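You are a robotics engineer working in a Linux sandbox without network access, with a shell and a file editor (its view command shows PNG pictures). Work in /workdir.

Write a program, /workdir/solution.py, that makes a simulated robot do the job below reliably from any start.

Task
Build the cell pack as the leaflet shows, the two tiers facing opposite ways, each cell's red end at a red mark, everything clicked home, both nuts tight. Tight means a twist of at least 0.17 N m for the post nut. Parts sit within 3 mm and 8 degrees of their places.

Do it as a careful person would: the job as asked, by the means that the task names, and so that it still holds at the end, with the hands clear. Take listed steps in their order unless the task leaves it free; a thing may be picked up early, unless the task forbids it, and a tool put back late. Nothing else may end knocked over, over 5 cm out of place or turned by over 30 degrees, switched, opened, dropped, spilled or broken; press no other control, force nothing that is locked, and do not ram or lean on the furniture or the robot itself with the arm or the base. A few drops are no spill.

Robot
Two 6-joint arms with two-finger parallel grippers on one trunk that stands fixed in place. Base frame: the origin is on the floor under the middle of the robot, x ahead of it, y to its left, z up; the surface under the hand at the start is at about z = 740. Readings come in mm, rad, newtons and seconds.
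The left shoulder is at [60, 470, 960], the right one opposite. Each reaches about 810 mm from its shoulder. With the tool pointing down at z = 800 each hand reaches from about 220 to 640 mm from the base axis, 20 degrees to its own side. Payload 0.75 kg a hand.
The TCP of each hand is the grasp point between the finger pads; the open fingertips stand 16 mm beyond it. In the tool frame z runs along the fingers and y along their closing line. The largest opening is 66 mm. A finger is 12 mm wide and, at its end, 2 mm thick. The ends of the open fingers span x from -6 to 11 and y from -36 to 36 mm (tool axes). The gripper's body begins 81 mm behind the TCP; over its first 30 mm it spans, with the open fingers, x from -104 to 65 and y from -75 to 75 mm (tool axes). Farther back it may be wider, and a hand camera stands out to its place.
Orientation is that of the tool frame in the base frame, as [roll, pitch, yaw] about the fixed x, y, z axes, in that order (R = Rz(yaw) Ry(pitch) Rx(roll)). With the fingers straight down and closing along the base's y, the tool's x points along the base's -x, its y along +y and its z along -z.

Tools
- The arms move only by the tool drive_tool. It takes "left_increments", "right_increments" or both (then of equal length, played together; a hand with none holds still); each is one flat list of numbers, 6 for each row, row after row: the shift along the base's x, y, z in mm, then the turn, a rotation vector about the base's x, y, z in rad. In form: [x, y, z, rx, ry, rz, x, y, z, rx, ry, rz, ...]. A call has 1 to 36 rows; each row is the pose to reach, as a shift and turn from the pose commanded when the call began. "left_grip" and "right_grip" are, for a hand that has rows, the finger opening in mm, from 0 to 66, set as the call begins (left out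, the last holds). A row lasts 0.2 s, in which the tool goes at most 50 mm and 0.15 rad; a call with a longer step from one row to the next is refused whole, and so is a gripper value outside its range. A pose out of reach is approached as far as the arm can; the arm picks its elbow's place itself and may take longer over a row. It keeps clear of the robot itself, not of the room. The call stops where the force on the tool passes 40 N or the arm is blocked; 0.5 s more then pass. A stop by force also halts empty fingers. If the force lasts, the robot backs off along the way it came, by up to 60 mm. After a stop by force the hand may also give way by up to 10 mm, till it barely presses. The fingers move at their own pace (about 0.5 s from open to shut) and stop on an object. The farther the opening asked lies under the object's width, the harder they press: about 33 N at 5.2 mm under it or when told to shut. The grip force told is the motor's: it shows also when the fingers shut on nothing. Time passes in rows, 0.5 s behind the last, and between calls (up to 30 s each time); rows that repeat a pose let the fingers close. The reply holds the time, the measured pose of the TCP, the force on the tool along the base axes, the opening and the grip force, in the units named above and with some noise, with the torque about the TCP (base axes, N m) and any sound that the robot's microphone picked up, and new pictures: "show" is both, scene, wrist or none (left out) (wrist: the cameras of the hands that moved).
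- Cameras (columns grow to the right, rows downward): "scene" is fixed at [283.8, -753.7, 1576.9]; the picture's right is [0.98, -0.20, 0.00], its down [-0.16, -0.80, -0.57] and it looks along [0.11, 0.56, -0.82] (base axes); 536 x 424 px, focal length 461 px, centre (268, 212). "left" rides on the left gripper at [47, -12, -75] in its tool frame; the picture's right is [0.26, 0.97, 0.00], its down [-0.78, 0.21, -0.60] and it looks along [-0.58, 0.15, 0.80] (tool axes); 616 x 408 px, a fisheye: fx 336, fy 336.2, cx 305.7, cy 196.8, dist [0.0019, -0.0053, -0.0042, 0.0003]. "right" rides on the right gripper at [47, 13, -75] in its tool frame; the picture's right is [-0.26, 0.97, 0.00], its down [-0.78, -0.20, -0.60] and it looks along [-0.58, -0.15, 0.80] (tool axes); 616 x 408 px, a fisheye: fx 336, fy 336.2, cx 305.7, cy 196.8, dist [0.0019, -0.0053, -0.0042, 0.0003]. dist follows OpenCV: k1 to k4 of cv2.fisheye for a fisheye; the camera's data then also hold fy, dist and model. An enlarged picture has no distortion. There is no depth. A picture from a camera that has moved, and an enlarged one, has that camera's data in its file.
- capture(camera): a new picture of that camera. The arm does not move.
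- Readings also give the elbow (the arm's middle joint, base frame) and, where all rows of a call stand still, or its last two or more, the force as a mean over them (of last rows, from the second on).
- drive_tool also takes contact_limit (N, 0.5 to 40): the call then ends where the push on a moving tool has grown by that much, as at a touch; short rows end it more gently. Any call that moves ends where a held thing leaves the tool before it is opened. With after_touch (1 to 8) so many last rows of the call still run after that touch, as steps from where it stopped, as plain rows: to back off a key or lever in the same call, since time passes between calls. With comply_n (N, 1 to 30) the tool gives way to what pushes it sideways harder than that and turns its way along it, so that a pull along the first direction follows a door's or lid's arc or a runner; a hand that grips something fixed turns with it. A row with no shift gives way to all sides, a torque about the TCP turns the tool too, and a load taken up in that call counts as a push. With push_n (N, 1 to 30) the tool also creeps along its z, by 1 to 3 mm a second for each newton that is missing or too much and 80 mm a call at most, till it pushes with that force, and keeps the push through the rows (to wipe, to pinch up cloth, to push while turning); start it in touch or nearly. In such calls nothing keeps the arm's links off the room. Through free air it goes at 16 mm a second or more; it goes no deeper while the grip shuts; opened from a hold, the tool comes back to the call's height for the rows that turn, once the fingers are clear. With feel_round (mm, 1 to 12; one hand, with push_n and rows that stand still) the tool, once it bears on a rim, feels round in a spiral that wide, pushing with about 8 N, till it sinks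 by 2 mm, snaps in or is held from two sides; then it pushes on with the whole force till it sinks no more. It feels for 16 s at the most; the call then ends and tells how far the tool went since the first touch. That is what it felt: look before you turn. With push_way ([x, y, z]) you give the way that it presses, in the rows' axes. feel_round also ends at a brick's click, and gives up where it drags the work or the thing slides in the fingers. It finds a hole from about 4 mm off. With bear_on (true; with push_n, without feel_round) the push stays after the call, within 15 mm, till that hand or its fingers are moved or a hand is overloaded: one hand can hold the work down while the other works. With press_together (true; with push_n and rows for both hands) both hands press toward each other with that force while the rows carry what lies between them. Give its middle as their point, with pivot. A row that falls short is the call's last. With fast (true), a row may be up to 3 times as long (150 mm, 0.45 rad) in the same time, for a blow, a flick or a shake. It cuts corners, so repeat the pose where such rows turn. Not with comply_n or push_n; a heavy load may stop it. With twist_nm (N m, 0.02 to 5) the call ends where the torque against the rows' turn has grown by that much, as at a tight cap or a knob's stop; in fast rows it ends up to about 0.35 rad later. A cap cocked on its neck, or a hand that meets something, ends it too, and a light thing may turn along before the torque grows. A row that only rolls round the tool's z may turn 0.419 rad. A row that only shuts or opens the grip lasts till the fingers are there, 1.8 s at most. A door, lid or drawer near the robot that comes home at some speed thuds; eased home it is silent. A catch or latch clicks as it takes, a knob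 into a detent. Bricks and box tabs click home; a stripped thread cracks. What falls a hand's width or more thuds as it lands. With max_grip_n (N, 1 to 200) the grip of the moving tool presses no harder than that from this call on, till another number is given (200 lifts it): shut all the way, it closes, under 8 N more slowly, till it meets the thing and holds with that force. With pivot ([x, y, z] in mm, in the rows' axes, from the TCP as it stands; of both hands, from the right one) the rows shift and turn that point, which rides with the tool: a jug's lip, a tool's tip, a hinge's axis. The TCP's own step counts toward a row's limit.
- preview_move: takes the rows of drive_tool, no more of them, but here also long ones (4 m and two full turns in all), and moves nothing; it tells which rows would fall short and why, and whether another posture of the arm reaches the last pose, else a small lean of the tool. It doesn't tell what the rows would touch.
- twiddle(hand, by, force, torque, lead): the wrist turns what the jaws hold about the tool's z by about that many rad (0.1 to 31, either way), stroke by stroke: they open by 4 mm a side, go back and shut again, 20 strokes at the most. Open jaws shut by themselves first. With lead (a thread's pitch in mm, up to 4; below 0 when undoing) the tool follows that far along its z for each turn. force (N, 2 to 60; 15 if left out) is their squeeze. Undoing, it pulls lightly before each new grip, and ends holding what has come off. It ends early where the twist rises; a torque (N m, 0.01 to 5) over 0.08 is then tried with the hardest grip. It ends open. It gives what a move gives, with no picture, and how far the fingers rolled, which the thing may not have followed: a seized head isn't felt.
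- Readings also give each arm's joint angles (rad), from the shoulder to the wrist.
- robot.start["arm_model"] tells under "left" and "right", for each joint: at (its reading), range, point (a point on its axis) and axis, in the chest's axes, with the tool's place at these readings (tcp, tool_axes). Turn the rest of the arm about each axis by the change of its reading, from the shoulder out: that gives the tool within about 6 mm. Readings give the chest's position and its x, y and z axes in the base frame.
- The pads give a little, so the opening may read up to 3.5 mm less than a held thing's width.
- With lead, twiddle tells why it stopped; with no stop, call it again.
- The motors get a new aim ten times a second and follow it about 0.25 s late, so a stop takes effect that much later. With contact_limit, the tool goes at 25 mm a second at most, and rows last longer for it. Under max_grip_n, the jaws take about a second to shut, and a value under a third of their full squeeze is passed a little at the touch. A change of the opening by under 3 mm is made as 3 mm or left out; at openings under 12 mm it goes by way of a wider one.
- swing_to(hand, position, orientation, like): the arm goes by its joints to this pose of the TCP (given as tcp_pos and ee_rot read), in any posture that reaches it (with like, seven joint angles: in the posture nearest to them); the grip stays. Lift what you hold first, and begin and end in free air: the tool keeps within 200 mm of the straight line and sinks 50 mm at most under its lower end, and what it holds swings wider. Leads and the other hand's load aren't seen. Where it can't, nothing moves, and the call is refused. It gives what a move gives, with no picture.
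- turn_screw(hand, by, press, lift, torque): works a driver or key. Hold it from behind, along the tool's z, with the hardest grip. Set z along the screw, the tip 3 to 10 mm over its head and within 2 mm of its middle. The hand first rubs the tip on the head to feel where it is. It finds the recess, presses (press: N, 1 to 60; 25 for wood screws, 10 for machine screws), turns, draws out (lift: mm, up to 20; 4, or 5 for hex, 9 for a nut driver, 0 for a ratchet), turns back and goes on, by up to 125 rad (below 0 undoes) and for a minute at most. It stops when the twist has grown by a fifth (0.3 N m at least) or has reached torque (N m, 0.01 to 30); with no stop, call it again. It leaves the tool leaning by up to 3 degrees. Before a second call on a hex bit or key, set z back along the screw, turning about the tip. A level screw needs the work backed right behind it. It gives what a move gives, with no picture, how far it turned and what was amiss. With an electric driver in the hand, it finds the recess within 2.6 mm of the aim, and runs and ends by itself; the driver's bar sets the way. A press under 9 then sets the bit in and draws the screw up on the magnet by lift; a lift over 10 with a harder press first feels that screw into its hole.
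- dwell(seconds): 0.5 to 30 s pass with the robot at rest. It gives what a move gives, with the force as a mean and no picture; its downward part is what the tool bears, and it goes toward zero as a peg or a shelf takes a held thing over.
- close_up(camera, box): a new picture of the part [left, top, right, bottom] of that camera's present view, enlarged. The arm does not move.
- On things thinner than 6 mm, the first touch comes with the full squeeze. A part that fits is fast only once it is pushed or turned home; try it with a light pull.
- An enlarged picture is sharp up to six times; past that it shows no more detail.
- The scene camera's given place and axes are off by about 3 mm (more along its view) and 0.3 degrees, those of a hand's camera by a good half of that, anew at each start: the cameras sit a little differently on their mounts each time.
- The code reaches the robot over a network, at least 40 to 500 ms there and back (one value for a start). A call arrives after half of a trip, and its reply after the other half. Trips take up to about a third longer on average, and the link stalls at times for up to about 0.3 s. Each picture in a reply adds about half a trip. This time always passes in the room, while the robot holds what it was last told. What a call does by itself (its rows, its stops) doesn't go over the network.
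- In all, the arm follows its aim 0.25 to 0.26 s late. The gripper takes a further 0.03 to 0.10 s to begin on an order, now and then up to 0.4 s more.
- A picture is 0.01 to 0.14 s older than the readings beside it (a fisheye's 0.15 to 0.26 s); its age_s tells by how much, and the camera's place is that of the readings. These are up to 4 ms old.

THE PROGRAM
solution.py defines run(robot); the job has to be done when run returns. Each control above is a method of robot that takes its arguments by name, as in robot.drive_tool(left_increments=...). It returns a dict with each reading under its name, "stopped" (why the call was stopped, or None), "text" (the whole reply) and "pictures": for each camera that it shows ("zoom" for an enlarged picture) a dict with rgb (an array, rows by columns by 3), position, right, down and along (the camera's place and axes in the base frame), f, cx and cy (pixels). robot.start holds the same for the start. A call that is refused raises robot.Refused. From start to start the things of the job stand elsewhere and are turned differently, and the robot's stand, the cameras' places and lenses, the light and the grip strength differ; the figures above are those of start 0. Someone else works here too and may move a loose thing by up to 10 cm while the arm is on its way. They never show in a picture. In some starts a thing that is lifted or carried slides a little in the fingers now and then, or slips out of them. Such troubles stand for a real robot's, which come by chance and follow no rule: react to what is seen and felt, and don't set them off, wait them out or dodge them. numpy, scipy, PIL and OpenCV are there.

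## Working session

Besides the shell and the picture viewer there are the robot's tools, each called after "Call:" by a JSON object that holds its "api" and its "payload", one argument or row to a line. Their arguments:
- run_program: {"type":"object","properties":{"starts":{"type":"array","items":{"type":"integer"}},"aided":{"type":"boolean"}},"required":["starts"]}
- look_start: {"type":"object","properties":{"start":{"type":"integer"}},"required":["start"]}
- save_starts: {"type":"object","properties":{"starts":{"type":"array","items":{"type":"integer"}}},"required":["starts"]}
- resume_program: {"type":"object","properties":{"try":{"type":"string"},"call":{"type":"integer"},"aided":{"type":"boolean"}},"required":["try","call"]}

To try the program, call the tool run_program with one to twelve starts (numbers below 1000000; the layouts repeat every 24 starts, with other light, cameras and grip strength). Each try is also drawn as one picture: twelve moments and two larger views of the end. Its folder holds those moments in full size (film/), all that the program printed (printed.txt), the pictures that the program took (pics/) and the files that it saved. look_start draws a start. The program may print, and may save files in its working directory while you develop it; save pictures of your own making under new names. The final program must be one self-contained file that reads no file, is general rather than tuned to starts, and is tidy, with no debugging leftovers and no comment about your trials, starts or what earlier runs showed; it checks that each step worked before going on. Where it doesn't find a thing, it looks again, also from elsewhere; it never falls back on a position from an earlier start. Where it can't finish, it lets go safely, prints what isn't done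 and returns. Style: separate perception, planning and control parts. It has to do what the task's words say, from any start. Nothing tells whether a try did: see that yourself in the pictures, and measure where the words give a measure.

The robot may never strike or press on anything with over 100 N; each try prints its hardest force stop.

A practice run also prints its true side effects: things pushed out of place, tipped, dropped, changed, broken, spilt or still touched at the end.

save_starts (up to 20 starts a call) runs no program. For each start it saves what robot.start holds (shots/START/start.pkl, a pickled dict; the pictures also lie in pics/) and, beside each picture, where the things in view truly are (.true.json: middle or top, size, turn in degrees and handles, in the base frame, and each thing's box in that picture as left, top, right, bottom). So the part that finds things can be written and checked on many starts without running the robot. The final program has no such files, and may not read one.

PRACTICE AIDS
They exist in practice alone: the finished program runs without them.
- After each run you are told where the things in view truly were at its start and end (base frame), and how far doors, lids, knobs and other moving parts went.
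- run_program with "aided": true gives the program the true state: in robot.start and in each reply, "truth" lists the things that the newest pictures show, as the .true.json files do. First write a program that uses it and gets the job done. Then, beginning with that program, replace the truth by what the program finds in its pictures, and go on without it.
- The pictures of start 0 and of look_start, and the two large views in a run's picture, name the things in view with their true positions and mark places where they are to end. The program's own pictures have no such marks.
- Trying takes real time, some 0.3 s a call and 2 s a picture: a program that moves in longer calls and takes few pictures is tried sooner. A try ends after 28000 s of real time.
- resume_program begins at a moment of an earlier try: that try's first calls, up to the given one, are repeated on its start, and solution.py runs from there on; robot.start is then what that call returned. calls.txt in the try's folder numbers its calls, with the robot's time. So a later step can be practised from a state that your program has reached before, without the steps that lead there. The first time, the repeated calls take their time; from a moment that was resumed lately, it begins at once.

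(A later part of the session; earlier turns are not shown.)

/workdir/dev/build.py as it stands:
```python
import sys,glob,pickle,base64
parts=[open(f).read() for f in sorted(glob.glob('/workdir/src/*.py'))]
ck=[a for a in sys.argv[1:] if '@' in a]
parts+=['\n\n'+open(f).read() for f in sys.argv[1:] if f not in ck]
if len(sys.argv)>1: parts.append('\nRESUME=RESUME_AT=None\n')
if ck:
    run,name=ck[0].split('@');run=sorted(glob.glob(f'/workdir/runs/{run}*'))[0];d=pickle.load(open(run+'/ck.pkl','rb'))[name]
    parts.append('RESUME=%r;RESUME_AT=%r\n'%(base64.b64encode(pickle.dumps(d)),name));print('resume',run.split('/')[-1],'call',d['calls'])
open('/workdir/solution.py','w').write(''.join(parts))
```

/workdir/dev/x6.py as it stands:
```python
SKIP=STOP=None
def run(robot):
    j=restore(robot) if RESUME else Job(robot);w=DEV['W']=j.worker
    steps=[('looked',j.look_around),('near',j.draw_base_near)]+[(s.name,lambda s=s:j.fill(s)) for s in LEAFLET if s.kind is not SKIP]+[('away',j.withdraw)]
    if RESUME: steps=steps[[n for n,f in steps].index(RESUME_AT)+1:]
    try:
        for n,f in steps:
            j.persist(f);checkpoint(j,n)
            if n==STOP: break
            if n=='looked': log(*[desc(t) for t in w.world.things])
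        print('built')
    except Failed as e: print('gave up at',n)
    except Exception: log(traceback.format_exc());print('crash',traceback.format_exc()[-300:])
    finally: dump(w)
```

```bash
cd /workdir; cat src/i_skills.py
```

```text
# =====================================================================================
# Skills
# =====================================================================================

ROLL_END, TIGHT, TWIST_AIM = 2.8, 0.17, 0.26
PUSHES, FIRM_PUSHES, LIGHT_PUSH = (6, 11, 16, 21, 26, 31), (11, 21, 42), (9,)


class Worker:
    """Both hands, with what they can do to the things of the world. One hand works while the other is parked."""

    def __init__(self, robot):
        self.link, self.world = Link(robot), World()
        self.hands = {side: Hand(self.link, side) for side in ('left', 'right')}
        self.finder = Finder(self.world, [hand.arm for hand in self.hands.values()])
        self.parked, self.sweeps = set(), 0

    def nearer_hand(self, point):
        return self.hands['left' if point[1] > 0 else 'right']

    def working_hand(self, point):
        """The hand that is at work near a point, or else the nearer one."""
        near = [hand for hand in self.hands.values() if np.linalg.norm(hand.tool[:2, 3] - point[:2]) < 130 and hand not in self.parked]
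        return near[0] if near else self.nearer_hand(point)

    def park(self, hand):
        if hand not in self.parked:
            self.travel(hand, hand.arm.joints(pose((310, hand.arm.sign * 520, 990), leaning(-hand.arm.sign * 0.5))))
            self.parked.add(hand)

    def engage(self, hand):
        for other in self.hands.values():
            if other is not hand:
                self.park(other)
        self.parked.discard(hand)

    def travel(self, hand, goal, grip=None):
        """Go to joint angles, over everything in the way."""
        gaps = sorted(float(round(gap)) for gap in (hand.gap, hand.gap if grip is None else grip))
        load = apply(hand.load, hand.held.kind.skin) if hand.held else None
        for _ in range(3):
            path = plan_transit(hand.arm, self.world.relief([hand.held]), hand.q, goal, gaps, load)
            if hand.arm.true_pose(path[1])[2, 3] > hand.tool[2, 3] + 12:
                hand.follow(paced(hand.arm, path[:2]))
                path = path[1:]
            hand.follow(paced(hand.arm, path, 0.7 if hand.held else 1.0), grip=grip)
            hand.anchor()
            if np.abs(hand.q - goal).max() < 0.08:
                return
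            self.lift(hand, 20)
        raise Failed(f'the {hand.side} hand does not get to its goal')

    def view(self, hand, target, wish, distance):
        """A picture of a point from about the wished side, or None if the hand can get none."""
        goal = plan_view(hand.arm, self.world.relief(), target, wish, distance)
        if goal is None:
            return None
        self.engage(hand)
        self.travel(hand, goal, WIDEST)
        return hand.picture()

    def locate(self, hand, thing, reach):
        """Find a large part within a reach of where it is expected, looking from several sides if need be."""
        for yaw, along in ((0, 0), (-50, -0.5), (50, 0.5), (-90, 0), (0, 1), (0, -1)):
            target = thing.middle + EY * along * reach[1]
            picture = self.view(hand, target, leaning(hand.arm.sign * yaw * DEG), 300)
            if picture is not None and self.finder.sight(picture, thing, reach) is not None:
                return picture
        raise Failed(f'the {thing.kind.name} is not to be seen')

    def study(self, hand, thing, views):
        """Look at a large part from several sides (yaw, tilt, heading of the tilt, distance), to calibrate the arm."""
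        for yaw, tilt, towards, distance in views:
            wish = leaning(hand.arm.sign * yaw * DEG, tilt * DEG, hand.arm.sign * towards * DEG)
            picture = self.view(hand, thing.middle + [0, hand.arm.sign * 20, 10], wish, distance)
            if picture is not None:
                self.finder.sight(picture, thing, (24, 24))

    def calibrate(self):
        """Find the deck, the base, the holder and the mat, and learn from them how the arms err."""
        left, right, world = self.hands['left'], self.hands['right'], self.world
        round_side_part = ((0, 0, 0, 210), (70, 20, 90, 170), (-70, 25, -90, 170), (0, 35, 0, 200))
        round_base = ((-50, 30, -60, 190), (30, 20, -60, 200), (-100, 25, -90, 170))
        deck = world.add(DECK, flat(550, -320, MAT_Z + RISER, 0))
        self.finder.sight_fingers(self.locate(right, deck, (110, 200)))
        self.study(right, deck, round_side_part)
        base = world.add(BASE, shift(y=ROW_PITCH, z=-RISER) @ deck.place)
        self.locate(right, base, (110, 110))
        self.study(right, base, round_base)
        holder = world.add(HOLDER, base.place @ flat(0, ROW_PITCH, 0, np.pi))
        self.finder.sight_fingers(self.locate(left, holder, (130, 130)))
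        self.study(left, holder, round_side_part)
        self.study(left, base, round_base)
        places = [shift(z=-RISER) @ deck.place @ shift(y=ROW_PITCH), base.place, holder.place @ flat(0, ROW_PITCH, 0, np.pi)]
        agreed = min(places, key=lambda place: sum(np.linalg.norm(place - other) for other in places))
        world.add(MAT, base.place if np.linalg.norm(agreed - base.place) < 10 else agreed)

    def survey(self, depth, wanted=None):
        """Note the loose parts up to a depth behind the table's edge, looking till every spot has shown or a wanted kind turns up."""
        spots, pictures = self.finder.open_ground(depth), []
        while len(spots) and not self.world.loose(wanted):
            near = spots[np.linalg.norm(spots - spots[0], axis=1) < 190]
            target = near[np.linalg.norm(near - near.mean(0), axis=1).argmin()]
            hand, self.sweeps = self.nearer_hand(target), self.sweeps + 1
            yaw, towards = hand.arm.sign * np.array([(-120, 60), (0, 180), (60, -120), (-60, 120)][self.sweeps % 4]) * DEG
            picture = self.view(hand, target, leaning(yaw, 12 * DEG, towards), 230)
            spots = spots[np.linalg.norm(spots - target, axis=1) > 35]
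            if picture is not None:
                self.finder.scan(picture)
                pictures.append(picture)
                spots = spots[~self.finder.shows_well(picture, spots)]
        return pictures

    def close_looks(self, thing, headings):
        """Measure a small part from one heading after the other. Yields each enlarged picture, and how much of the part it shows."""
        hand = self.nearer_hand(thing.middle)
        for towards in headings:
            if self.view(hand, thing.middle, leaning(towards, 14 * DEG, towards), 140) is not None:
                picture = hand.close_up(thing.middle, thing.kind.shape[0].radius + 18)
                fit = self.finder.measure(picture, thing)
                if fit.share > thing.kind.convincing:
                    thing.place = fit.place
                yield picture, fit.count * (fit.share > thing.kind.convincing)

    def inspect_cover(self, cover):
        """Look at the cover from several sides to tell which is the open one. Returns whether it is there."""
        across, votes, misses = heading(cover.place[:, 0 if abs(cover.place[2, 2]) > 0.7 else 2]), [], 0
        for picture, count in self.close_looks(cover, across + np.array([0, 180, 35, -145, -35, 145]) * DEG):
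            if count > 95:
                votes.append(self.finder.open_side(picture, cover))
            misses += count <= 95
            if misses > len(votes) + 2 or (len(votes) > 1 and abs(sum(votes)) > 0.1):
                break
        if sum(votes) < 0:
            cover.place = cover.place @ pose(EZ * COVER_SIZE[2], rot(UPSIDE_DOWN))
        return len(votes) > 1

    def find_cover(self, pictures, middle, reach):
        for _, place in self.finder.search_cover(pictures, middle, reach)[:4]:
            if self.inspect_cover(self.world.add(COVER, place)):
                return
            self.world.things.pop()

    def look_over(self, point):
        """Look at the surroundings of a point from three sides, and note the loose parts."""
        hand, pictures = self.nearer_hand(point), []
        for towards in hand.arm.sign * np.array([-160, -40, 80]) * DEG:
            picture = self.view(hand, np.r_[point[:2] - 30 * rot(EZ * towards)[:2, 0], MAT_Z], leaning(towards, 14 * DEG, towards), 250)
            if picture is not None:
                self.finder.scan(picture)
                pictures.append(picture)
        return pictures

    def look_for(self, thing):
        """Find a part again that has been moved or has fallen."""
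        if thing.kind in LARGE:
            return self.relocate(thing)
        if thing in self.world.things:
            self.world.things.remove(thing)
        pictures = self.look_over(thing.middle)
        if thing.kind is COVER:
            self.find_cover(pictures, thing.middle, (130, 130))

    def relocate(self, thing):
        """Find a large part again, near where it was, on the mat or on the pack."""
        thing.landmark, last = None, thing.place
        for yaw, along in ((0, 0), (-50, -70), (50, 70), (-90, 0), (0, -200), (0, 200)):
            centre = last[:3, 3] * [1, 1, 0] + [0, along, MAT_Z]
            hand = self.nearer_hand(centre)
            picture = self.view(hand, centre, leaning(hand.arm.sign * yaw * DEG), 300)
            for level in sorted({MAT_Z, MAT_Z if thing.kind is BASE else self.world.the(BASE).place[2, 3] + POST_TOP - 10}):
                thing.place = flat(*centre[:2], level, heading(last[:, 0]))
                fit = picture and self.finder.fit_level(picture, thing, (120, 120), 45)
                if fit:
                    thing.place = fit.place
                    return self.world.move_pack(self.world.the(BASE).place)
        thing.place = last
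        raise Failed(f'the {thing.kind.name} is not to be found')

    def examine(self, hand, thing):
        """Measure a loose part, and its neighbours, from close above. Returns whether it shows clearly."""
        picture = hand.picture()
        self.finder.scan(picture)
        if thing not in self.world.things:
            return False
        if thing.kind in LARGE:
            fit = self.finder.fit_level(picture, thing) or self.finder.fit_level(picture, thing, (40, 40))
        else:
            fit = self.finder.measure(hand.close_up(thing.middle, thing.kind.shape[0].radius + 14), thing)
        if fit is None or fit.share < thing.kind.convincing - 0.1:
            return False
        thing.place, thing.landmark = fit.place, None
        return True

    def clarify(self, thing):
        """Look again, from elsewhere, at a part that did not show where it was expected."""
        thing.failures += 1
        if thing.kind in LARGE or thing not in self.world.things \
                or not any(count for _, count in self.close_looks(thing, (thing.failures + np.arange(3)) * 2.1)):
            self.look_for(thing)

    def approach(self, thing, plan):
        """Bring a hand over a part and measure it. Returns the tool's pose for the grip, or None if the plan no longer holds."""
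        hand = self.hands[plan.arm.side]
        self.engage(hand)
        self.travel(hand, hand.arm.joints(raised(thing.place @ plan.pick_twin @ plan.grasp, HOVER)), WIDEST)
        if not self.examine(hand, thing):
            self.clarify(thing)
            return None
        tools = raised(thing.place @ thing.kind.twins @ plan.grasp, HOVER)
        steps = np.array([between(hand.tool, tool) for tool in tools])
        near = (np.linalg.norm(steps[:, :3], axis=1) < 20) & (np.linalg.norm(steps[:, 3:], axis=1) < 0.5)
        wanted = np.outer(near, np.arange(len(grasps_of(thing.kind)[0])) == plan.number)
        stance = Stances(hand.arm, self.world.relief([thing]), thing.kind, thing.place, Stances.PICKING, 2.0, 15, wanted)
        if not np.isfinite(stance.costs[plan.number]):
            return None
        plan.pick_twin, plan.opening = stance.twins[plan.number], stance.openings[plan.number]
        return raised(thing.place @ plan.pick_twin @ plan.grasp, stance.lifts[plan.number])

    def grasp(self, hand, thing, plan, tool):
        """Come down on a part and shut the fingers on it."""
        tips = TIP + np.outer([-0.5, 0.5], EY * plan.opening)
        hand.follow(hand.arm.joints(np.array([raised(tool, height) for height in (HOVER - 4, HOVER - 8, 22, 16, 10, 5, 2, 0.5, 0)])), grip=plan.opening)
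        hand.settle(tool, tips, 1.5)
        nominal = inv(plan.grasp)
        hand.load = nudge(nominal, between(nominal, inv(hand.tool) @ thing.place @ plan.pick_twin) * [1, 0, 1, 0, 1, 0])
        hand.grip(0, max_grip_n=thing.kind.squeeze)
        if not -5 < hand.gap - plan.width < 2.5:
            hand.grip(plan.opening)
            thing.failures += 1
            raise Failed(f'the fingers did not get hold of the {thing.kind.name}')
        hand.held, hand.plan, hand.hold_gap, thing.held = thing, plan, hand.gap, True

    def release(self, hand, opening):
        hand.let_go().place = hand.tool @ hand.load @ inv(hand.plan.put_twin)
        hand.grip(opening)

    def lift(self, hand, height):
        hand.line(raised(hand.tool, height), 10)
        hand.anchor()

    def measure_load(self, hand):
        """Measure how the held part sits in the fingers. Returns the whole picture."""
        thing, whole = hand.held, hand.picture()
        picture = whole if thing.kind in LARGE else hand.close_up(thing.middle, thing.kind.shape[0].radius + 14)
        fit = self.finder.fit_held(picture, thing)
        if fit.share > 0.45:
            thing.place, hand.load = fit.place, inv(picture.tool) @ fit.place
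        return whole

    def set_down(self, hand):
        """Put the held part down on the place of its plan, if that is still free."""
        plan, thing = hand.plan, hand.held
        self.travel(hand, hand.arm.joints(raised(plan.goal @ plan.put_twin @ inv(hand.load), HOVER)))
        self.finder.scan(self.measure_load(hand))
        points = apply(plan.goal, thing.kind.skin)
        if self.world.relief([thing]).height(points, 4).max() > points[:, 2].min() + 6:
            raise Failed(f'the place for the {thing.kind.name} is taken')
        tool = plan.goal @ plan.put_twin @ inv(hand.load)
        hand.line(raised(tool, 5), 6)
        above = hand.miss(tool, [TIP])[1]
        if above < 11:
            hand.sink(above + 6, [TIP])
        if hand.miss(tool, [TIP])[1] > 7:
            self.world.unseen.append(([box(around(0, 90), around(0, 90), (-10, above), GROUND)], shift(*points.mean(0))))
            raise Failed(f'something lies on the place for the {thing.kind.name}')
        hand.command([hand.balance(hand.q)])
        self.release(hand, plan.width + 12)
        self.lift(hand, HOVER)

    def slide(self, hand, goal):
        """Drag the held base over the mat, aiming the farther ahead the more it lags."""
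        tool, lead = goal @ inv(hand.load), np.zeros(6)
        for _ in range(5):
            hand.line(nudge(raised(tool, 3), lead), 7, rest=1)
            lag = between(hand.tool, tool) * [1, 1, 0, 0, 0, 1]
            if np.linalg.norm(lag[:2]) < 3:
                break
            lead = np.clip(lead + 0.9 * lag, -35, 35)
        hand.command(np.linspace(hand.aim, hand.balance(hand.q), 3)[1:])
        self.release(hand, 22)
        self.lift(hand, HOVER + 10)
        self.find_pack(hand)

    def find_pack(self, hand):
        picture = hand.picture()
        if not any(self.finder.track_pack(picture, reach) for reach in (4, 9, 16)):
            raise Failed('the pack does not show clearly')

    def review_pack(self):
        """Look at the pack from above, and at what lies on and round it."""
        base = self.world.the(BASE)
        picture = self.view(self.working_hand(base.middle), base.middle, leaning(0), 220)
        if picture is not None and any(self.finder.track_pack(picture, reach) for reach in (4, 9, 16)):
            self.finder.scan(picture)
        else:
            self.relocate(base)

    def seated(self, hand, height=0.0):
        """The tool's pose at which the held part is a height above its seat."""
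        return raised(self.world.the(BASE).place @ hand.plan.seat.home @ hand.plan.put_twin @ inv(hand.load), height)

    def rehearse(self, plan):
        """Measure the pack from where the hand will hold a part that is large enough to hide it."""
        hand = self.hands[plan.arm.side]
        self.engage(hand)
        self.travel(hand, hand.arm.joints(raised(plan.goal @ plan.put_twin @ plan.grasp, plan.seat.entry + 15)), WIDEST)
        self.find_pack(hand)

    def gauge(self, hand):
        """Measure the held part and, unless it hides that, the pack. Returns the part's guides in the tool's frame."""
        self.measure_load(hand)
        if hand.held.kind not in LARGE:
            self.find_pack(hand)
        return apply(hand.load @ inv(hand.plan.put_twin), hand.plan.seat.guides)

    def enter(self, hand, seat, offset):
        """Line the held part up with its seat and lower it in, feeling for the way if it catches. Returns how high its guides stay."""
        def caught():
            return hand.miss(mouth, guides)[1] > -seat.bite

        guides = self.gauge(hand)
        hand.line(self.seated(hand, seat.entry + 7), 5)
        hand.settle(self.seated(hand, seat.entry + 6), guides, 2.5)
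        if seat.kind is not CELL:
            guides = self.gauge(hand)
        mouth = shift(y=offset) @ self.seated(hand, seat.entry)
        hand.align(mouth, guides, 1.2 if seat.kind is CELL else 0.35)
        hand.sink(hand.miss(mouth, guides)[1] + 7, guides)
        if caught():
            hand.press(raised(mouth, -5), guides.mean(0), [3])
        if caught():
            hand.feel()
        if not caught() and seat.kind is not NUT:
            hand.line(self.seated(hand, seat.give), 3.5, rest=1)
            if seat.kind is not CELL:
                self.measure_load(hand)
        home = self.world.the(BASE).place @ seat.home
        return (apply(hand.held.place @ inv(hand.plan.put_twin), seat.guides) - apply(home, seat.guides))[:, 2]

    def insert(self, hand):
        """Put the held part into its seat and let go of it. A cover that rides on one end, and so draws the hand towards its
        other end, is tried farther towards the first.
        """
        thing, seat, offset, clicks = hand.held, hand.plan.seat, 0.0, self.link.clicks
        self.travel(hand, hand.arm.joints(self.seated(hand, seat.entry + 20)))
        for _ in range(5):
            heights = self.enter(hand, seat, offset)
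            if (heights.mean() if seat.kind is CELL else heights.max()) < seat.entry - seat.bite:
                break
            if seat.kind is COVER:
                drawn = between(self.seated(hand), hand.tool)[1] - offset
                offset += 1.2 * np.clip((heights[1] - heights[0]) / 4 - drawn / 2, -1, 1)
            self.lift(hand, seat.entry + 15 - heights.min())
        else:
            raise Failed(f'the {seat.name} does not go into its place')
        if seat.forces and self.link.clicks == clicks:
            hand.press(self.seated(hand), apply(hand.load @ inv(hand.plan.put_twin), seat.guides.mean(0)), seat.forces)
        thing.clicked = self.link.clicks > clicks
        if seat.kind is NUT:
            hand.bear_down(1.0)
            hand.roll(hand.aim[5] + 0.8, 0.2)
        self.release(hand, hand.plan.width + (3.5 if seat.kind is CELL else 12))
        thing.seat, thing.place = seat, self.world.the(BASE).place @ seat.home
        if seat.kind is not NUT:
            self.lift(hand, 22)

    def measure_seated(self, hand, thing):
        """How high above its home a part is, or None if it doesn't show in its seat."""
        seat = thing.seat
        self.find_pack(hand)
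        picture = hand.picture() if thing.kind in LARGE else hand.close_up(thing.middle, thing.kind.shape[0].radius + 16)
        fit, place = self.finder.fit_seated(picture, thing, min(seat.entry, 11))
        in_line = np.linalg.norm(place[:2, 3]) < 2.5 and place[2, 2] > np.cos(8 * DEG)
        low = place[2, 3] < (seat.entry + 1 if thing.kind is NUT else seat.give + 6)
        return place[2, 3] if fit.share > thing.kind.convincing - 0.1 and in_line and low else None

    @staticmethod
    def unseat(thing):
        """Count a part that is astray as loose again."""
        thing.place, thing.seat = raised(thing.place, thing.seat.entry / 2), None
        raise Failed(f'the {thing.kind.name} does not sit in its place')

    def inspect_seat(self, hand, thing):
        """Check a part in its seat from one side after the other, till it shows there. Returns how high above its home it is."""
        for towards in (-20, -75, 35):
            self.view(hand, thing.middle, leaning(hand.arm.sign * (towards + 20) * DEG, 30 * DEG, hand.arm.sign * towards * DEG), 170)
            height = self.measure_seated(hand, thing)
            if height is not None:
                return height
        self.unseat(thing)

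    def push_home(self, hand, thing, along, forces):
        """Press with the fingertips on a part, a share of its length off its middle: till it clicks, if it is one that does."""
        seat, clicks = thing.seat, self.link.clicks
        gap, yaws = (8.0, (0, np.pi)) if thing.kind is CELL else (3.0, np.arange(0, 360, 20) * DEG)
        top = shift(*along * np.diff(seat.guides, axis=0)[0] * (thing.kind in (CELL, COVER)) + EZ * seat.top)
        tool = plan_push(hand.arm, self.world.relief(), thing.place @ top, gap, yaws, hand.tool)
        if tool is None:
            raise Failed(f'the fingertips cannot get at the {thing.kind.name}')
        on_part, step = inv(thing.place) @ tool, between(hand.tool, raised(tool, seat.give + 8))
        if np.linalg.norm(step[3:]) > 0.3 or np.linalg.norm(step[:2]) > 25 or step[2] > 0:
            self.travel(hand, hand.arm.joints(raised(tool, seat.give + 22)), 30.0)
            self.find_pack(hand)
        tool, point = thing.place @ on_part, apply(inv(on_part), top[:3, 3])
        touch = raised(tool, seat.give + 2)
        hand.line(raised(touch, 6), 4, grip=gap)
        hand.align(touch, [point], 1.2)
        hand.sink(hand.miss(touch, [point])[1] + 2, [point])
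        hand.press(tool, point, forces if seat.clicks else LIGHT_PUSH)
        thing.clicked = self.link.clicks > clicks
        self.lift(hand, 30)

    def secure(self, hand, thing):
        """Make a part that is in its seat fast there: clicked home, lying flat, or screwed tight."""
        seat = thing.seat
        if thing.kind is NUT:
            self.tighten(hand, thing, self.run_down(hand, thing))
            hand.grip(36.0)
            return self.lift(hand, 25)
        for along, forces in ((0, PUSHES), (0.25, FIRM_PUSHES), (-0.25, FIRM_PUSHES)):
            if not thing.clicked and (seat.clicks or along):
                if thing.kind is not CELL and hand.arm.sign * thing.middle[1] < -10:
                    hand = self.nearer_hand(thing.middle)
                    self.engage(hand)
                self.push_home(hand, thing, along, forces)
            height = 0.0 if thing.clicked else self.inspect_seat(hand, thing)
            if thing.clicked or (height < 2 and not seat.clicks):
                return
        if height > 0.7:
            raise Failed(f'the {seat.name} is not home')

    def reach_nut(self, hand, nut):
        """Bring the open fingers down round a nut on its post."""
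        self.travel(hand, hand.arm.joints(raised(over_nut(nut, QUARTER), 30)), 36.0)
        self.find_pack(hand)
        hand.line(over_nut(nut, QUARTER), 5)

    def regrip_nut(self, hand, nut, angle, squeeze):
        """Open, measure the pack and the nut on its post, wind the wrist back and shut again. Returns the nut's height over its seat."""
        if np.linalg.norm(hand.tool[:3, 3] - nut.middle) > 20:
            self.reach_nut(hand, nut)
        hand.bear_down(0)
        hand.roll(hand.q[0] + hand.arm.sign * QUARTER, 0.4, grip=36.0)
        hand.anchor()
        height = self.measure_seated(hand, nut)
        if height is None:
            self.lift(hand, 25)
            height = self.inspect_seat(hand, nut)
            self.reach_nut(hand, nut)
        hand.roll(angle, 0.4)
        hand.settle(over_nut(nut, heading(hand.tool[:, 0])), [TIP], 0.8)
        hand.grip(0, max_grip_n=squeeze)
        return height

    def run_down(self, hand, nut):
        """Spin a nut down its post with a light grip till it is felt and seen to sit. Returns the wrist's idle torque."""
        idle = []
        for _ in range(14):
            height = self.regrip_nut(hand, nut, -ROLL_END, 14.0)
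            hand.bear_down(0.3 if height < nut.seat.entry - 2.5 else 1.0)
            if not hand.roll(ROLL_END, 0.3, twist_nm=0.09):
                idle.append(hand.twist)
            elif height < 1.8:
                return max(np.median(idle), 0.04) if idle else 0.06
        raise Failed('the nut does not run down its post')

    def tighten(self, hand, nut, idle):
        """Turn a nut on in small steps with the hardest grip, till the twist is well over what is asked. Returns that twist."""
        best = 0.0
        for _ in range(3):
            self.regrip_nut(hand, nut, -1.0, 200.0)
            twists = [0.0]
            while len(twists) < 20 and best < TWIST_AIM:
                hand.roll(hand.aim[5] + (0.04 if twists[-1] > 0.1 else 0.08), 0.05)
                twists.append(hand.twist - idle)
                best = max(best, min(twists[-2:]))
            hand.roll(hand.q[5], 0.05)
            if best > TIGHT + 0.03:
                return best
        raise Failed('the nut does not get tight')
```

```bash
cd /workdir; cat src/h_control.py; cat dev/hooks.py
```

```text
# =====================================================================================
# Control
# =====================================================================================

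MOST_ROWS = 34
# How far a joint's aim leads it (rad): for each unit of its load, while it slides, and at most while it sticks.
DROOP = np.array([0, -7, -3.8, -19, -22, 0]) / 1000
SLIDING = np.array([2.4, 7, 6, 2.5, 3.4, 3]) / 1000
STICKING = np.array([3.5, 7, 7, 5.5, 5.5, 7]) / 1000
LOADED_FRICTION = np.array([0, 4, 0, 0, 0, 0]) / 1000
STIFFNESS = np.array([240, 240, 230, 40, 40, 40])
# The share of each joint's friction that a push has to overcome, and the force from which a push is given in one go.
PRESSING, FIRM = np.array([0, 0.85, 1, 0, 0, 0]), 35
SHOULDER, ROLL = np.eye(6)[[1, 5]]
AIM_LOW = JOINT_LOW - [0, 0, 0.04, 0, 0.1, 0]


class Failed(Exception):
    """A step did not work."""


class Link:
    """Passes calls to the robot, keeps the newest of each reading and counts the clicks that are heard."""

    def __init__(self, robot):
        self.robot, self.reply, self.clicks = robot, dict(robot.start), 0

    def call(self, tool, **arguments):
        try:
            reply = getattr(self.robot, tool)(**arguments)
        except self.robot.Refused as refusal:
            raise Failed(f'{tool} was refused: {refusal}') from refusal
        self.clicks += any(line.startswith('heard') and ('snap' in line or 'click' in line) for line in reply['text'].splitlines())
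        self.reply.update({'stopped': None}, **reply)
        return self.reply


class Hand:
    """Moves one arm along paths of joint angles, making up for the joints' friction, and takes its pictures.

    `held` is the thing between its fingers, `load` that thing's pose in the tool's frame, and `plan` the transfer it was taken for.
    `lost` lists the things that have slipped from it.
    """

    def __init__(self, link, side):
        self.link, self.side = link, side
        self.lens = Picture(link.reply['pictures'][side])
        self.arm, self.mounts = Arm(side, inv(self.reading) @ self.lens.camera), 1
        self.signs = np.where([1, 0, 0, 1, 0, 1], -self.arm.sign, 1)
        self.aim = self.balance(self.q)
        self.held, self.load, self.plan, self.hold_gap, self.lost = None, None, None, 0.0, []

    def read(self, name):
        return self.link.reply[f'{self.side}_{name}']

    @property
    def reading(self):
        return pose(self.read('tcp_pos'), Rotation.from_euler('xyz', self.read('ee_rot')).as_matrix())

    @property
    def q(self):
        """The joint angles: their own coarse readings, refined by the reading of the tool's pose."""
        coarse = np.delete(self.read('joint angles'), 2) * self.signs
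        tool, origins, axes = self.arm.chain(coarse)
        trust = 1 / np.array([0.1] * 3 + [0.001] * 3) ** 2
        rates = np.hstack([np.cross(axes, tool[:3, 3] - origins), axes])
        return coarse + np.linalg.solve(rates * trust @ rates.T + np.eye(6) / 0.0006 ** 2, rates * trust @ between(tool, self.reading))

    @property
    def tool(self):
        return self.arm.true_pose(self.q)

    @property
    def gap(self):
        return self.read('finger_gap')

    def command(self, aims, grip=None, **options):
        """Send the motors through joint aims, one for each row or as many more as the rows' limits need."""
        rows, last = [], self.aim
        for aim in np.clip(aims, AIM_LOW, JOINT_HIGH):
            step = between(*self.arm.read_pose(np.array([last, aim])))
            count = int(max(np.linalg.norm(step[:3]) / ROW_SHIFT, np.linalg.norm(step[3:]) / ROW_TURN)) + 1
            rows += list(np.linspace(last, aim, count + 1)[1:])
            last = aim
        if grip is not None:
            options[f'{self.side}_grip'] = float(grip)
        while rows:
            start = self.arm.read_pose(self.aim)
            steps = [between(start, p) for p in self.arm.read_pose(np.array(rows[:MOST_ROWS]))]
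            count = next((k for k, step in enumerate(steps) if np.linalg.norm(step[3:]) > 2.9), len(steps))
            reply = self.link.call('drive_tool', **{f'{self.side}_increments': np.ravel(steps[:count]).tolist()}, **options)
            self.aim, rows = (self.q, []) if reply['stopped'] else (rows[count - 1], rows[count:])
            self.check_hold()

    def check_hold(self):
        if self.held:
            self.held.place = self.tool @ self.load
            if abs(self.gap - self.hold_gap) > 3 or 'left the tool' in (self.link.reply['stopped'] or ''):
                self.lost.append(self.let_go())
                raise Failed(f'the {self.lost[-1].kind.name} slipped out of the fingers')

    def let_go(self):
        thing, self.held = self.held, None
        thing.held = False
        return thing

    def balance(self, q):
        """The aim at which the motors just bear the arm's weight."""
        return q + DROOP * self.arm.loads(q)

    def friction(self, q, unloaded):
        return unloaded + LOADED_FRICTION * self.arm.loads(q)

    def anchor(self):
        """Set the motors' aim anew by a swing on the spot: a stop or a row that fell short leaves it unknown."""
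        self.aim = np.clip(self.balance(self.q), AIM_LOW, JOINT_HIGH)
        tool = self.arm.read_pose(self.aim)
        self.link.call('swing_to', hand=self.side, position=tool[:3, 3].tolist(), like=np.insert(self.aim * self.signs, 2, 0).tolist(),
                       orientation=Rotation.from_matrix(tool[:3, :3]).as_euler('xyz').tolist())
        self.check_hold()

    def follow(self, path, rest=0, **options):
        """Go through joint angles, one for each row."""
        at, way, aims = self.q, np.zeros(6), []
        for q in path:
            moves = np.abs(q - at) > 0.001
            way, at = np.where(moves, np.sign(q - at), way), np.where(moves, q, at)
            aims.append(self.balance(q) + way * self.friction(q, SLIDING))
        self.command(aims + aims[-1:] * rest, **options)

    def creep(self, goal, points, share=0.65, rows=2):
        """Lean on the joints, too gently for them to jump, so that points on the tool drift towards a goal pose's."""
        q = self.q
        miss = (apply(goal, points) - apply(self.tool, points)) * [1, 1, 0.3]
        rates = self.arm.rates(q, points) * [1, 1, 0.3]
        wanted = np.einsum('pjk,pk->j', rates, miss) / np.maximum(np.sqrt((rates ** 2).sum((0, 2)) * len(points)), 60)
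        self.command([self.balance(q) + share * self.friction(q, STICKING) * np.clip(wanted / 0.3, -1, 1)] * rows)

    def line(self, goal, speed=8.0, **options):
        """Move the tool straight to a pose, by about `speed` mm in a row."""
        start = self.tool
        step = between(start, goal)
        count = int(max(np.linalg.norm(step[:3]), 100 * np.linalg.norm(step[3:])) / speed) + 2
        shares = np.sin(np.linspace(0, QUARTER, count + 1)[1:]) if count > 2 else (0.5, 1)
        self.follow(self.arm.joints(np.array([nudge(start, step * share) for share in shares])), **options)

    def miss(self, goal, points):
        """How far points on the tool are from where a goal pose has them: to the side, and in height."""
        off = apply(self.tool, points) - apply(goal, points)
        return np.linalg.norm(off[:, :2], axis=1).max(), off[:, 2].mean()

    def settle(self, goal, points, tolerance, tries=4):
        """Work points on the tool to within a tolerance of where a goal pose has them."""
        for _ in range(tries):
            aside, above = self.miss(goal, points)
            if max(aside, 0.7 * abs(above)) < tolerance:
                break
            if aside > 3 or abs(above) > 1.5:
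                self.follow([self.arm.joints(goal)])
            else:
                self.creep(goal, points)

    def on_arc(self, goal, points):
        """The tool's pose at its present height from which the shoulder alone would lower it to a goal pose."""
        q = self.arm.joints(goal)
        return self.arm.true_pose(q + SHOULDER * self.miss(goal, points)[1] / self.arm.rates(q, points)[:, 1, 2].mean())

    def align(self, goal, points, tolerance, tries=8):
        """Work points on the tool onto the shoulder's arc down to a goal pose. Returns how far they stay off."""
        for _ in range(tries):
            wanted = self.on_arc(goal, points)
            if self.miss(wanted, points)[0] < tolerance:
                break
            self.creep(wanted, points)
        return self.miss(self.on_arc(goal, points), points)[0]

    def sink(self, depth, points):
        """Lower points on the tool by the shoulder alone, which moves without jumps."""
        q, depth = self.q, max(depth, 0)
        turn = -depth / self.arm.rates(q, points)[:, 1, 2].mean()
        self.follow([q + SHOULDER * turn * share for share in np.linspace(0, 1, int(depth / 2.5) + 2)[1:]], rest=1)

    def press(self, goal, point, forces):
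        """Push a point on the tool straight down to a goal pose, harder and harder till there is a click, and ease off again."""
        q, clicks = self.arm.joints(goal), self.link.clicks
        lead = -self.arm.rates(q, [point])[0, :, 2] / 1000 / STIFFNESS
        idle = self.balance(q) + PRESSING * np.sign(lead) * self.friction(q, SLIDING)
        for force in forces:
            self.command(np.linspace(self.aim, idle + force * lead, 6 if force < FIRM else 2)[1:])
            if self.link.clicks > clicks or self.link.reply['stopped']:
                break
        self.command(np.linspace(self.aim, self.balance(self.q), 4)[1:])

    def feel(self):
        """Bear down lightly and feel round in a spiral till the held part sinks in."""
        self.command([self.aim] * 2, push_n=6, feel_round=3, push_way=[0, 0, -1])
        self.anchor()

    def roll(self, angle, step, grip=None, **options):
        """Turn the last joint alone to an angle, by `step` in a row, after the fingers have gone to `grip`. Returns why it stopped."""
        turn, rows = angle - self.aim[5], []
        if grip is not None:
            options[f'{self.side}_grip'], rows = float(grip), [0, 0, 0]
        rows += list(np.linspace(0, turn, int(abs(turn) / step) + 2)[1:])
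        steps = np.outer(rows, np.r_[0, 0, 0, self.arm.read_pose(self.aim)[:3, 2]])
        stopped = self.link.call('drive_tool', **{f'{self.side}_increments': steps.ravel().tolist()}, **options)['stopped']
        self.aim = self.q if stopped else self.aim + ROLL * turn
        return stopped

    @property
    def twist(self):
        """The torque against a forward roll."""
        return -self.reading[:3, 2] @ self.read('wrist_torque')

    def bear_down(self, share):
        """Take a share of the shoulder's friction off the way down."""
        q = self.q
        self.command([self.balance(q) + SHOULDER * share * self.friction(q, SLIDING)])

    def grip(self, opening, **options):
        self.command([self.aim], grip=opening, **options)

    def picture(self):
        """A new picture of the hand's camera, taken at rest."""
        for _ in range(3):
            before = self.reading
            self.command([self.aim], show='wrist')
            if np.linalg.norm(between(before, self.reading)[:3]) < 0.8:
                break
        data = self.link.reply['pictures'][self.side]
        self.mounts += 1
        change = between(self.arm.given_mount, inv(self.reading) @ Picture(data).camera)
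        self.arm.given_mount = nudge(self.arm.given_mount, change / self.mounts)
        return HandPicture(data, self.arm, self.q, self.gap)

    def close_up(self, point, radius):
        """An enlarged picture of what lies within a radius of a point."""
        seen = apply(inv(self.tool @ self.arm.mount()), point)
        half = np.clip(self.lens.focal[0] * radius / np.linalg.norm(seen), 40, self.lens.height / 2)
        middle = np.clip(self.lens.project(seen), half, np.array([self.lens.width, self.lens.height]) - half)
        data = self.link.call('close_up', camera=self.side, box=[int(v) for v in np.r_[middle - half, middle + half]])['pictures']['zoom']
        return HandPicture(data, self.arm, self.q, self.gap)
import pickle,time,traceback,sys
np.set_printoptions(precision=2,suppress=True,linewidth=200)
OUT=open('log.txt','w',buffering=1);PICS=[];DEV={'calls':0,'t':0}
def log(*a): print('%5.0f c%d'%(DEV['t'],DEV['calls']),*[('%.2f'%x if isinstance(x,(float,np.floating)) else x) for x in a],file=OUT)
def hook(owner,name):
    def deco(f):
        old=getattr(owner,name);setattr(owner,name,lambda *a,**k:f(old,*a,**k))
    return deco
def six(a,b): return between(a,b)*[1,1,1,57.3,57.3,57.3]
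@hook(Link,'call')
def _(old,self,tool,**k):
    self.reply['stopped']=None;r=old(self,tool,**k);DEV['calls']+=1;DEV['t']=r['t']
    if r['stopped']: log('STOPPED',tool,r['stopped'][:110])
    return r
@hook(Hand,'picture')
def _(old,self):
    c=DEV['calls'];p=keep(old,self)
    if DEV['calls']>c+1: log('  unsteady',DEV['calls']-c)
    return p
@hook(Hand,'close_up')
def _(old,*a): return keep(old,*a)
def keep(old,self,*a,**k):
    p=old(self,*a,**k);p.number=DEV['calls']
    d={k:v for k,v in p.__dict__.items() if k not in('screens','_channels','arm','rgb')};d.update(png=cv2.imencode('.png',p.rgb)[1],side=self.side,errors=self.arm.errors.copy(),given=self.arm.given_mount.copy())
    if 'W' in DEV: d['world']=[(t.kind.name,t.place.copy(),t.seat and t.seat.name) for t in DEV['W'].world.things]
    PICS.append(d);return p
@hook(Finder,'sight')
def _(old,self,picture,thing,*a,**k):
    b=thing.place;r=old(self,picture,thing,*a,**k);f=DEV.get('fit')
    log('sight',picture.arm.side[0],thing.kind.name,'FAIL' if r is None else '%.2f %d innov %s'%(f.share,f.count,six(b,f.place)));return r
@hook(Finder,'fit_level')
def _(old,*a,**k): DEV['fit']=old(*a,**k);return DEV['fit']
def dump(w):
    pickle.dump(dict(trace=TRACE,pics=PICS,arms={s:(h.arm.errors,h.arm.given_mount) for s,h in w.hands.items()},world=[(t.kind.name,t.place,t.seat and t.seat.name) for t in w.world.things]),open('dev.pkl','wb'))

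import base64,zlib
KINDS={k.name:k for k in (MAT,BASE,HOLDER,DECK,CELL,NUT,YELLOW_FUSE,GREEN_FUSE,PLUG,COVER)}
SEATS={s.name:s for s in LEAFLET}
def desc(t): return '%s(%.0f %.0f %.0f y%.0f e%.0f)'%(t.kind.name[:4],*t.middle,heading(t.place[:,0 if t.kind in(CELL,NUT,BASE,HOLDER,DECK,MAT) else 1])/DEG,t.evidence)
CKS={}
def checkpoint(job,name):
    w=job.worker;T=w.world.things
    d=dict(calls=DEV['calls'],reply={k:np.array(v).tolist() for k,v in w.link.reply.items() if k not in('pictures','truth','arm_model','text')},parked=[h.side for h in w.parked],
      things=[(t.kind.name,{**t.__dict__,'kind':None,'seat':t.seat and t.seat.name,'landmark':None}) for t in T],
      hands={s:dict({k:v for k,v in h.__dict__.items() if k not in('link','arm','lens','held','plan','lost')},held=h.held and T.index(h.held),arm=(h.arm.given_mount,h.arm.errors),lens={**h.lens.__dict__,'rgb':None}) for s,h in w.hands.items()})
    CKS[name]=d;pickle.dump(CKS,open('ck.pkl','wb'));log('== checkpoint',name)
def restore(robot):
    d=pickle.loads(base64.b64decode(RESUME));w=Worker.__new__(Worker);w.link=Link(robot);w.link.reply={**d['reply'],**w.link.reply};w.world=World();w.world.unseen=[];w.hands={}
    for n,t in d['things']: x=w.world.add(KINDS[n],None);x.__dict__.update(t,kind=KINDS[n],seat=t['seat'] and SEATS[t['seat']])
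    for s,v in d['hands'].items():
        h=w.hands[s]=Hand.__new__(Hand);h.__dict__.update(v,plan=None,lost=[],link=w.link,arm=Arm(s,v['arm'][0]),lens=Picture.__new__(Picture),held=v['held'] and w.world.things[v['held']]);h.arm.errors=v['arm'][1];h.lens.__dict__.update(v['lens'])
    w.finder=Finder(w.world,[h.arm for h in w.hands.values()]);w.parked={w.hands[s] for s in d['parked']};DEV['calls']=d['calls']
    j=Job.__new__(Job);j.worker,j.world,j.arms=w,w.world,[h.arm for h in w.hands.values()];j.troubled=False;w.sweeps=0;return j
def tilt(t): return np.arccos(np.clip(-t[2,2],-1,1))/DEG
@hook(Link,'call')
def _(old,self,tool,**k):
    r=old(self,tool,**k);x=[l for l in r.get('text','').split('\n') if l and not l.startswith(('t:','left','right','chest','stops so','stopped in'))]
    if x and tool!='close_up' and 'show' not in k: log('  text',x)
    return r
@hook(Worker,'approach')
def _(old,self,thing,plan):
    b=thing.place;log('approach',plan.arm.side[0],desc(thing),'cost',plan.cost,'tilts %.0f %.0f'%(tilt(b@plan.pick_twin@plan.grasp),tilt(plan.goal@plan.put_twin@plan.grasp)),'w',plan.width,plan.opening,'to',plan.seat.name if plan.seat else plan.goal[:3,3])
    r=old(self,thing,plan);log('  seen',six(b,thing.place),'ok' if r is not None else 'REPLAN');return r
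@hook(Worker,'grasp')
def _(old,self,hand,thing,plan,tool):
    try: old(self,hand,thing,plan,tool)
    finally: log('  grasp miss',six(tool,hand.tool),'gap',hand.gap,hand.read('grip_force'))
@hook(Finder,'fit_held')
def _(old,self,p,thing,*a):
    f=old(self,p,thing,*a);R=np.kron(np.eye(2),p.tool[:3,:3].T);log('  held',f.share,f.count,R@six(thing.place,f.place));return f
@hook(Finder,'track_pack')
def _(old,self,p,*a):
    b=self.world.the(BASE).place;r=old(self,p,*a);n=self.world.the(BASE).place;log('  pack',r,six(b,n),n[:3,3]);return r
@hook(Hand,'align')
def _(old,self,goal,pts,*a):
    c=DEV['calls'];b=self.miss(self.on_arc(goal,pts),pts)[0];r=old(self,goal,pts,*a);log('  align %.2f -> %.2f in %d, above %.1f'%(b,r,DEV['calls']-c,self.miss(goal,pts)[1]));return r
@hook(Hand,'sink')
def _(old,self,depth,pts):
    b=self.tool;r=old(self,depth,pts);log('  sink',depth,apply(self.tool,pts).mean(0)-apply(b,pts).mean(0),'F',self.read('force'));return r
@hook(Hand,'press')
def _(old,self,goal,pt,forces):
    b=self.tool;c=DEV['calls'];old(self,goal,pt,forces);log('  press',forces[min(DEV['calls']-c-2,len(forces)-1)],apply(self.tool,pt)-apply(goal,pt),'from',apply(b,pt)-apply(goal,pt),'tilt%.0f'%tilt(goal),TRACE[-2][4][:3].round())
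@hook(Worker,'release')
def _(old,self,hand,*a):
    t=hand.held;old(self,hand,*a);log('  released',desc(t),'in pack',six(np.eye(4),inv(self.world.the(BASE).place)@t.place),'gap',hand.gap)
def truth(w,*names):
    T=w.link.reply.get('truth',[]);b=[t for t in T if t['name']=='pack base']
    return ['%s %s y%s t%s z%s'%(t['name'][-6:],t['centre'][:2],t['yaw'],t['tilt'],t['foot_top_z']) for t in T if 'cell' not in t['name'][-6:] and (not b or np.linalg.norm(np.subtract(t['centre'],b[0]['centre']))<115)]
@hook(Finder,'open_side')
def _(old,*a): r=old(*a);log('  open side',r);return r
@hook(Finder,'measure')
def _(old,self,p,t): f=old(self,p,t);log('  measure',t.kind.name,f.share,f.count,six(t.place,f.place));return f
def weigh(hand):
    q0=hand.q;band=STICKING+LOADED_FRICTION*hand.arm.loads(q0);b=q0+DROOP*hand.arm.loads(q0);out=[]
    for s in (1,-1,1,-1):
        amp=(band+0.03)*s*np.array([1,-1,1,1,1,1])
        hand.command(list(np.linspace(hand.aim,b+amp,8)[1:])+[b+amp]*2);q=hand.q
        out.append(hand.aim-q-DROOP*hand.arm.loads(q))
    out=np.array(out);pt=apply(hand.load,hand.held.kind.shape[0].middle) if hand.held else TIP
    log('  weigh',hand.held and hand.held.kind.name,'mid',out.mean(0)*1000,'half',(out[::2].mean(0)-out[1::2].mean(0))*500,'per N',hand.arm.rates(q0,[pt])[0,:,2]/STIFFNESS)
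    hand.follow([q0])
TRACE=[]
@hook(Hand,'command')
def _(old,self,*a,**k):
    r=old(self,*a,**k);TRACE.append((DEV['calls'],self.side,self.aim.copy(),self.q,np.r_[self.read('force'),self.read('wrist_torque')],self.held and self.held.kind.name,np.array(a[0])));return r
@hook(Finder,'fit_seated')
def _(old,self,p,t,*a): f,at=old(self,p,t,*a);log('  seated',t.kind.name,f.share,f.count,six(np.eye(4),at));return f,at
@hook(Worker,'enter')
def _(old,self,hand,seat,offset):
    r=old(self,hand,seat,offset);log('  enter',seat.name,offset,r,'!!' if (r.mean() if seat.kind is CELL else r.max())>=seat.entry-seat.bite else '');return r
@hook(Worker,'tighten')
def _(old,*a): r=old(*a);log('  twist',r,'idle',a[-1]);return r
@hook(Failed,'__init__')
def _(old,self,m): old(self,m);log('FAILED',m)
for _n in ('clarify','look_for','relocate'):
    hook(Worker,_n)(lambda old,self,t,n=_n:(log('!!',n,desc(t)),old(self,t))[1])
@hook(Worker,'survey')
def _(old,self,*a): log('!! survey 0',a[0]);r=old(self,*a);log('  surveyed',len(r),len(self.world.things));return r
@hook(Finder,'search_cover')
def _(old,*a): r=old(*a);log('  covers',['%.2f(%.0f %.0f %.0f)'%(s,*apply(p,COVER.shape[0].middle)) for s,p in r[:4]]);return r
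@hook(Hand,'let_go')
def _(old,self): log('  let go',self.held.kind.name,self.gap);return old(self)
@hook(Hand,'feel')
def _(old,self): b=self.tool;old(self);log('  !feel',six(b,self.tool))
```

```bash
cd /workdir; python3 dev/build.py; python3 -m pyflakes solution.py 2>/dev/null | head; time timeout 400 python3 dev/mock.py 2>&1 | tail -8; python3 dev/build.py dev/hooks.py dev/x6.py; cat dev/sum.py dev/snaps.py
```

```text
Trouble: the fuse deck is not to be seen.
Trouble: the fuse deck is not to be seen.
Trouble: the fuse deck is not to be seen.
Not done: lower cell 6, lower cell 5, lower cell 1, lower cell 2, lower cell 3, lower cell 4, upper holder, upper cell 6, upper cell 5, upper cell 1, upper cell 2, upper cell 3, upper cell 4, fuse deck, left nut, right nut, yellow fuse, green fuse, cover, plug
mock ok 53 95.30000000000001
# usage: sum.py RUN... : troubles of each run in brief
import sys,glob,re
for a in sys.argv[1:]:
  for r in sorted(glob.glob(f'/workdir/runs/{a}*')):
    try: L=open(r+'/log.txt').read().split('\n')
    except OSError: continue
    print('==',r.split('/')[-1],L[-2][:40]);at=''
    for l in L:
        if 'checkpoint' in l: at=l.split('checkpoint ')[1]
        if re.search('FAILED|!!|!feel|thud|Error|STOPPED(?!.*(torque grew|it sank))',l): print('  [%s]'%at,re.sub(' +',' ',l[6:])[:125])
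import sys,glob,re,collections
for r in sorted(glob.glob(f'/workdir/runs/{sys.argv[1]}*')):
    L=open(r+'/log.txt').read().split('\n');out=[];snap=False;f=None;last=None
    for l in L:
        if 'heard: snap' in l: snap=True
        m=re.search(r'  press (\d+) \[(.*)\]',l)
        if m and snap: f=m.group(1);snap=False
        if 'STOPPED' in l and 'force' in l: out.append('!')
        if 'checkpoint' in l:
            n=l.split('checkpoint ')[1]
            if f or snap: out.append(('' if 'cell' in n else n[0])+(f or '0'))
            f=None;snap=False
    print(r.split('/')[-1],' '.join(out))
real	0m9.635s
user	0m11.004s
sys	0m0.508s
```

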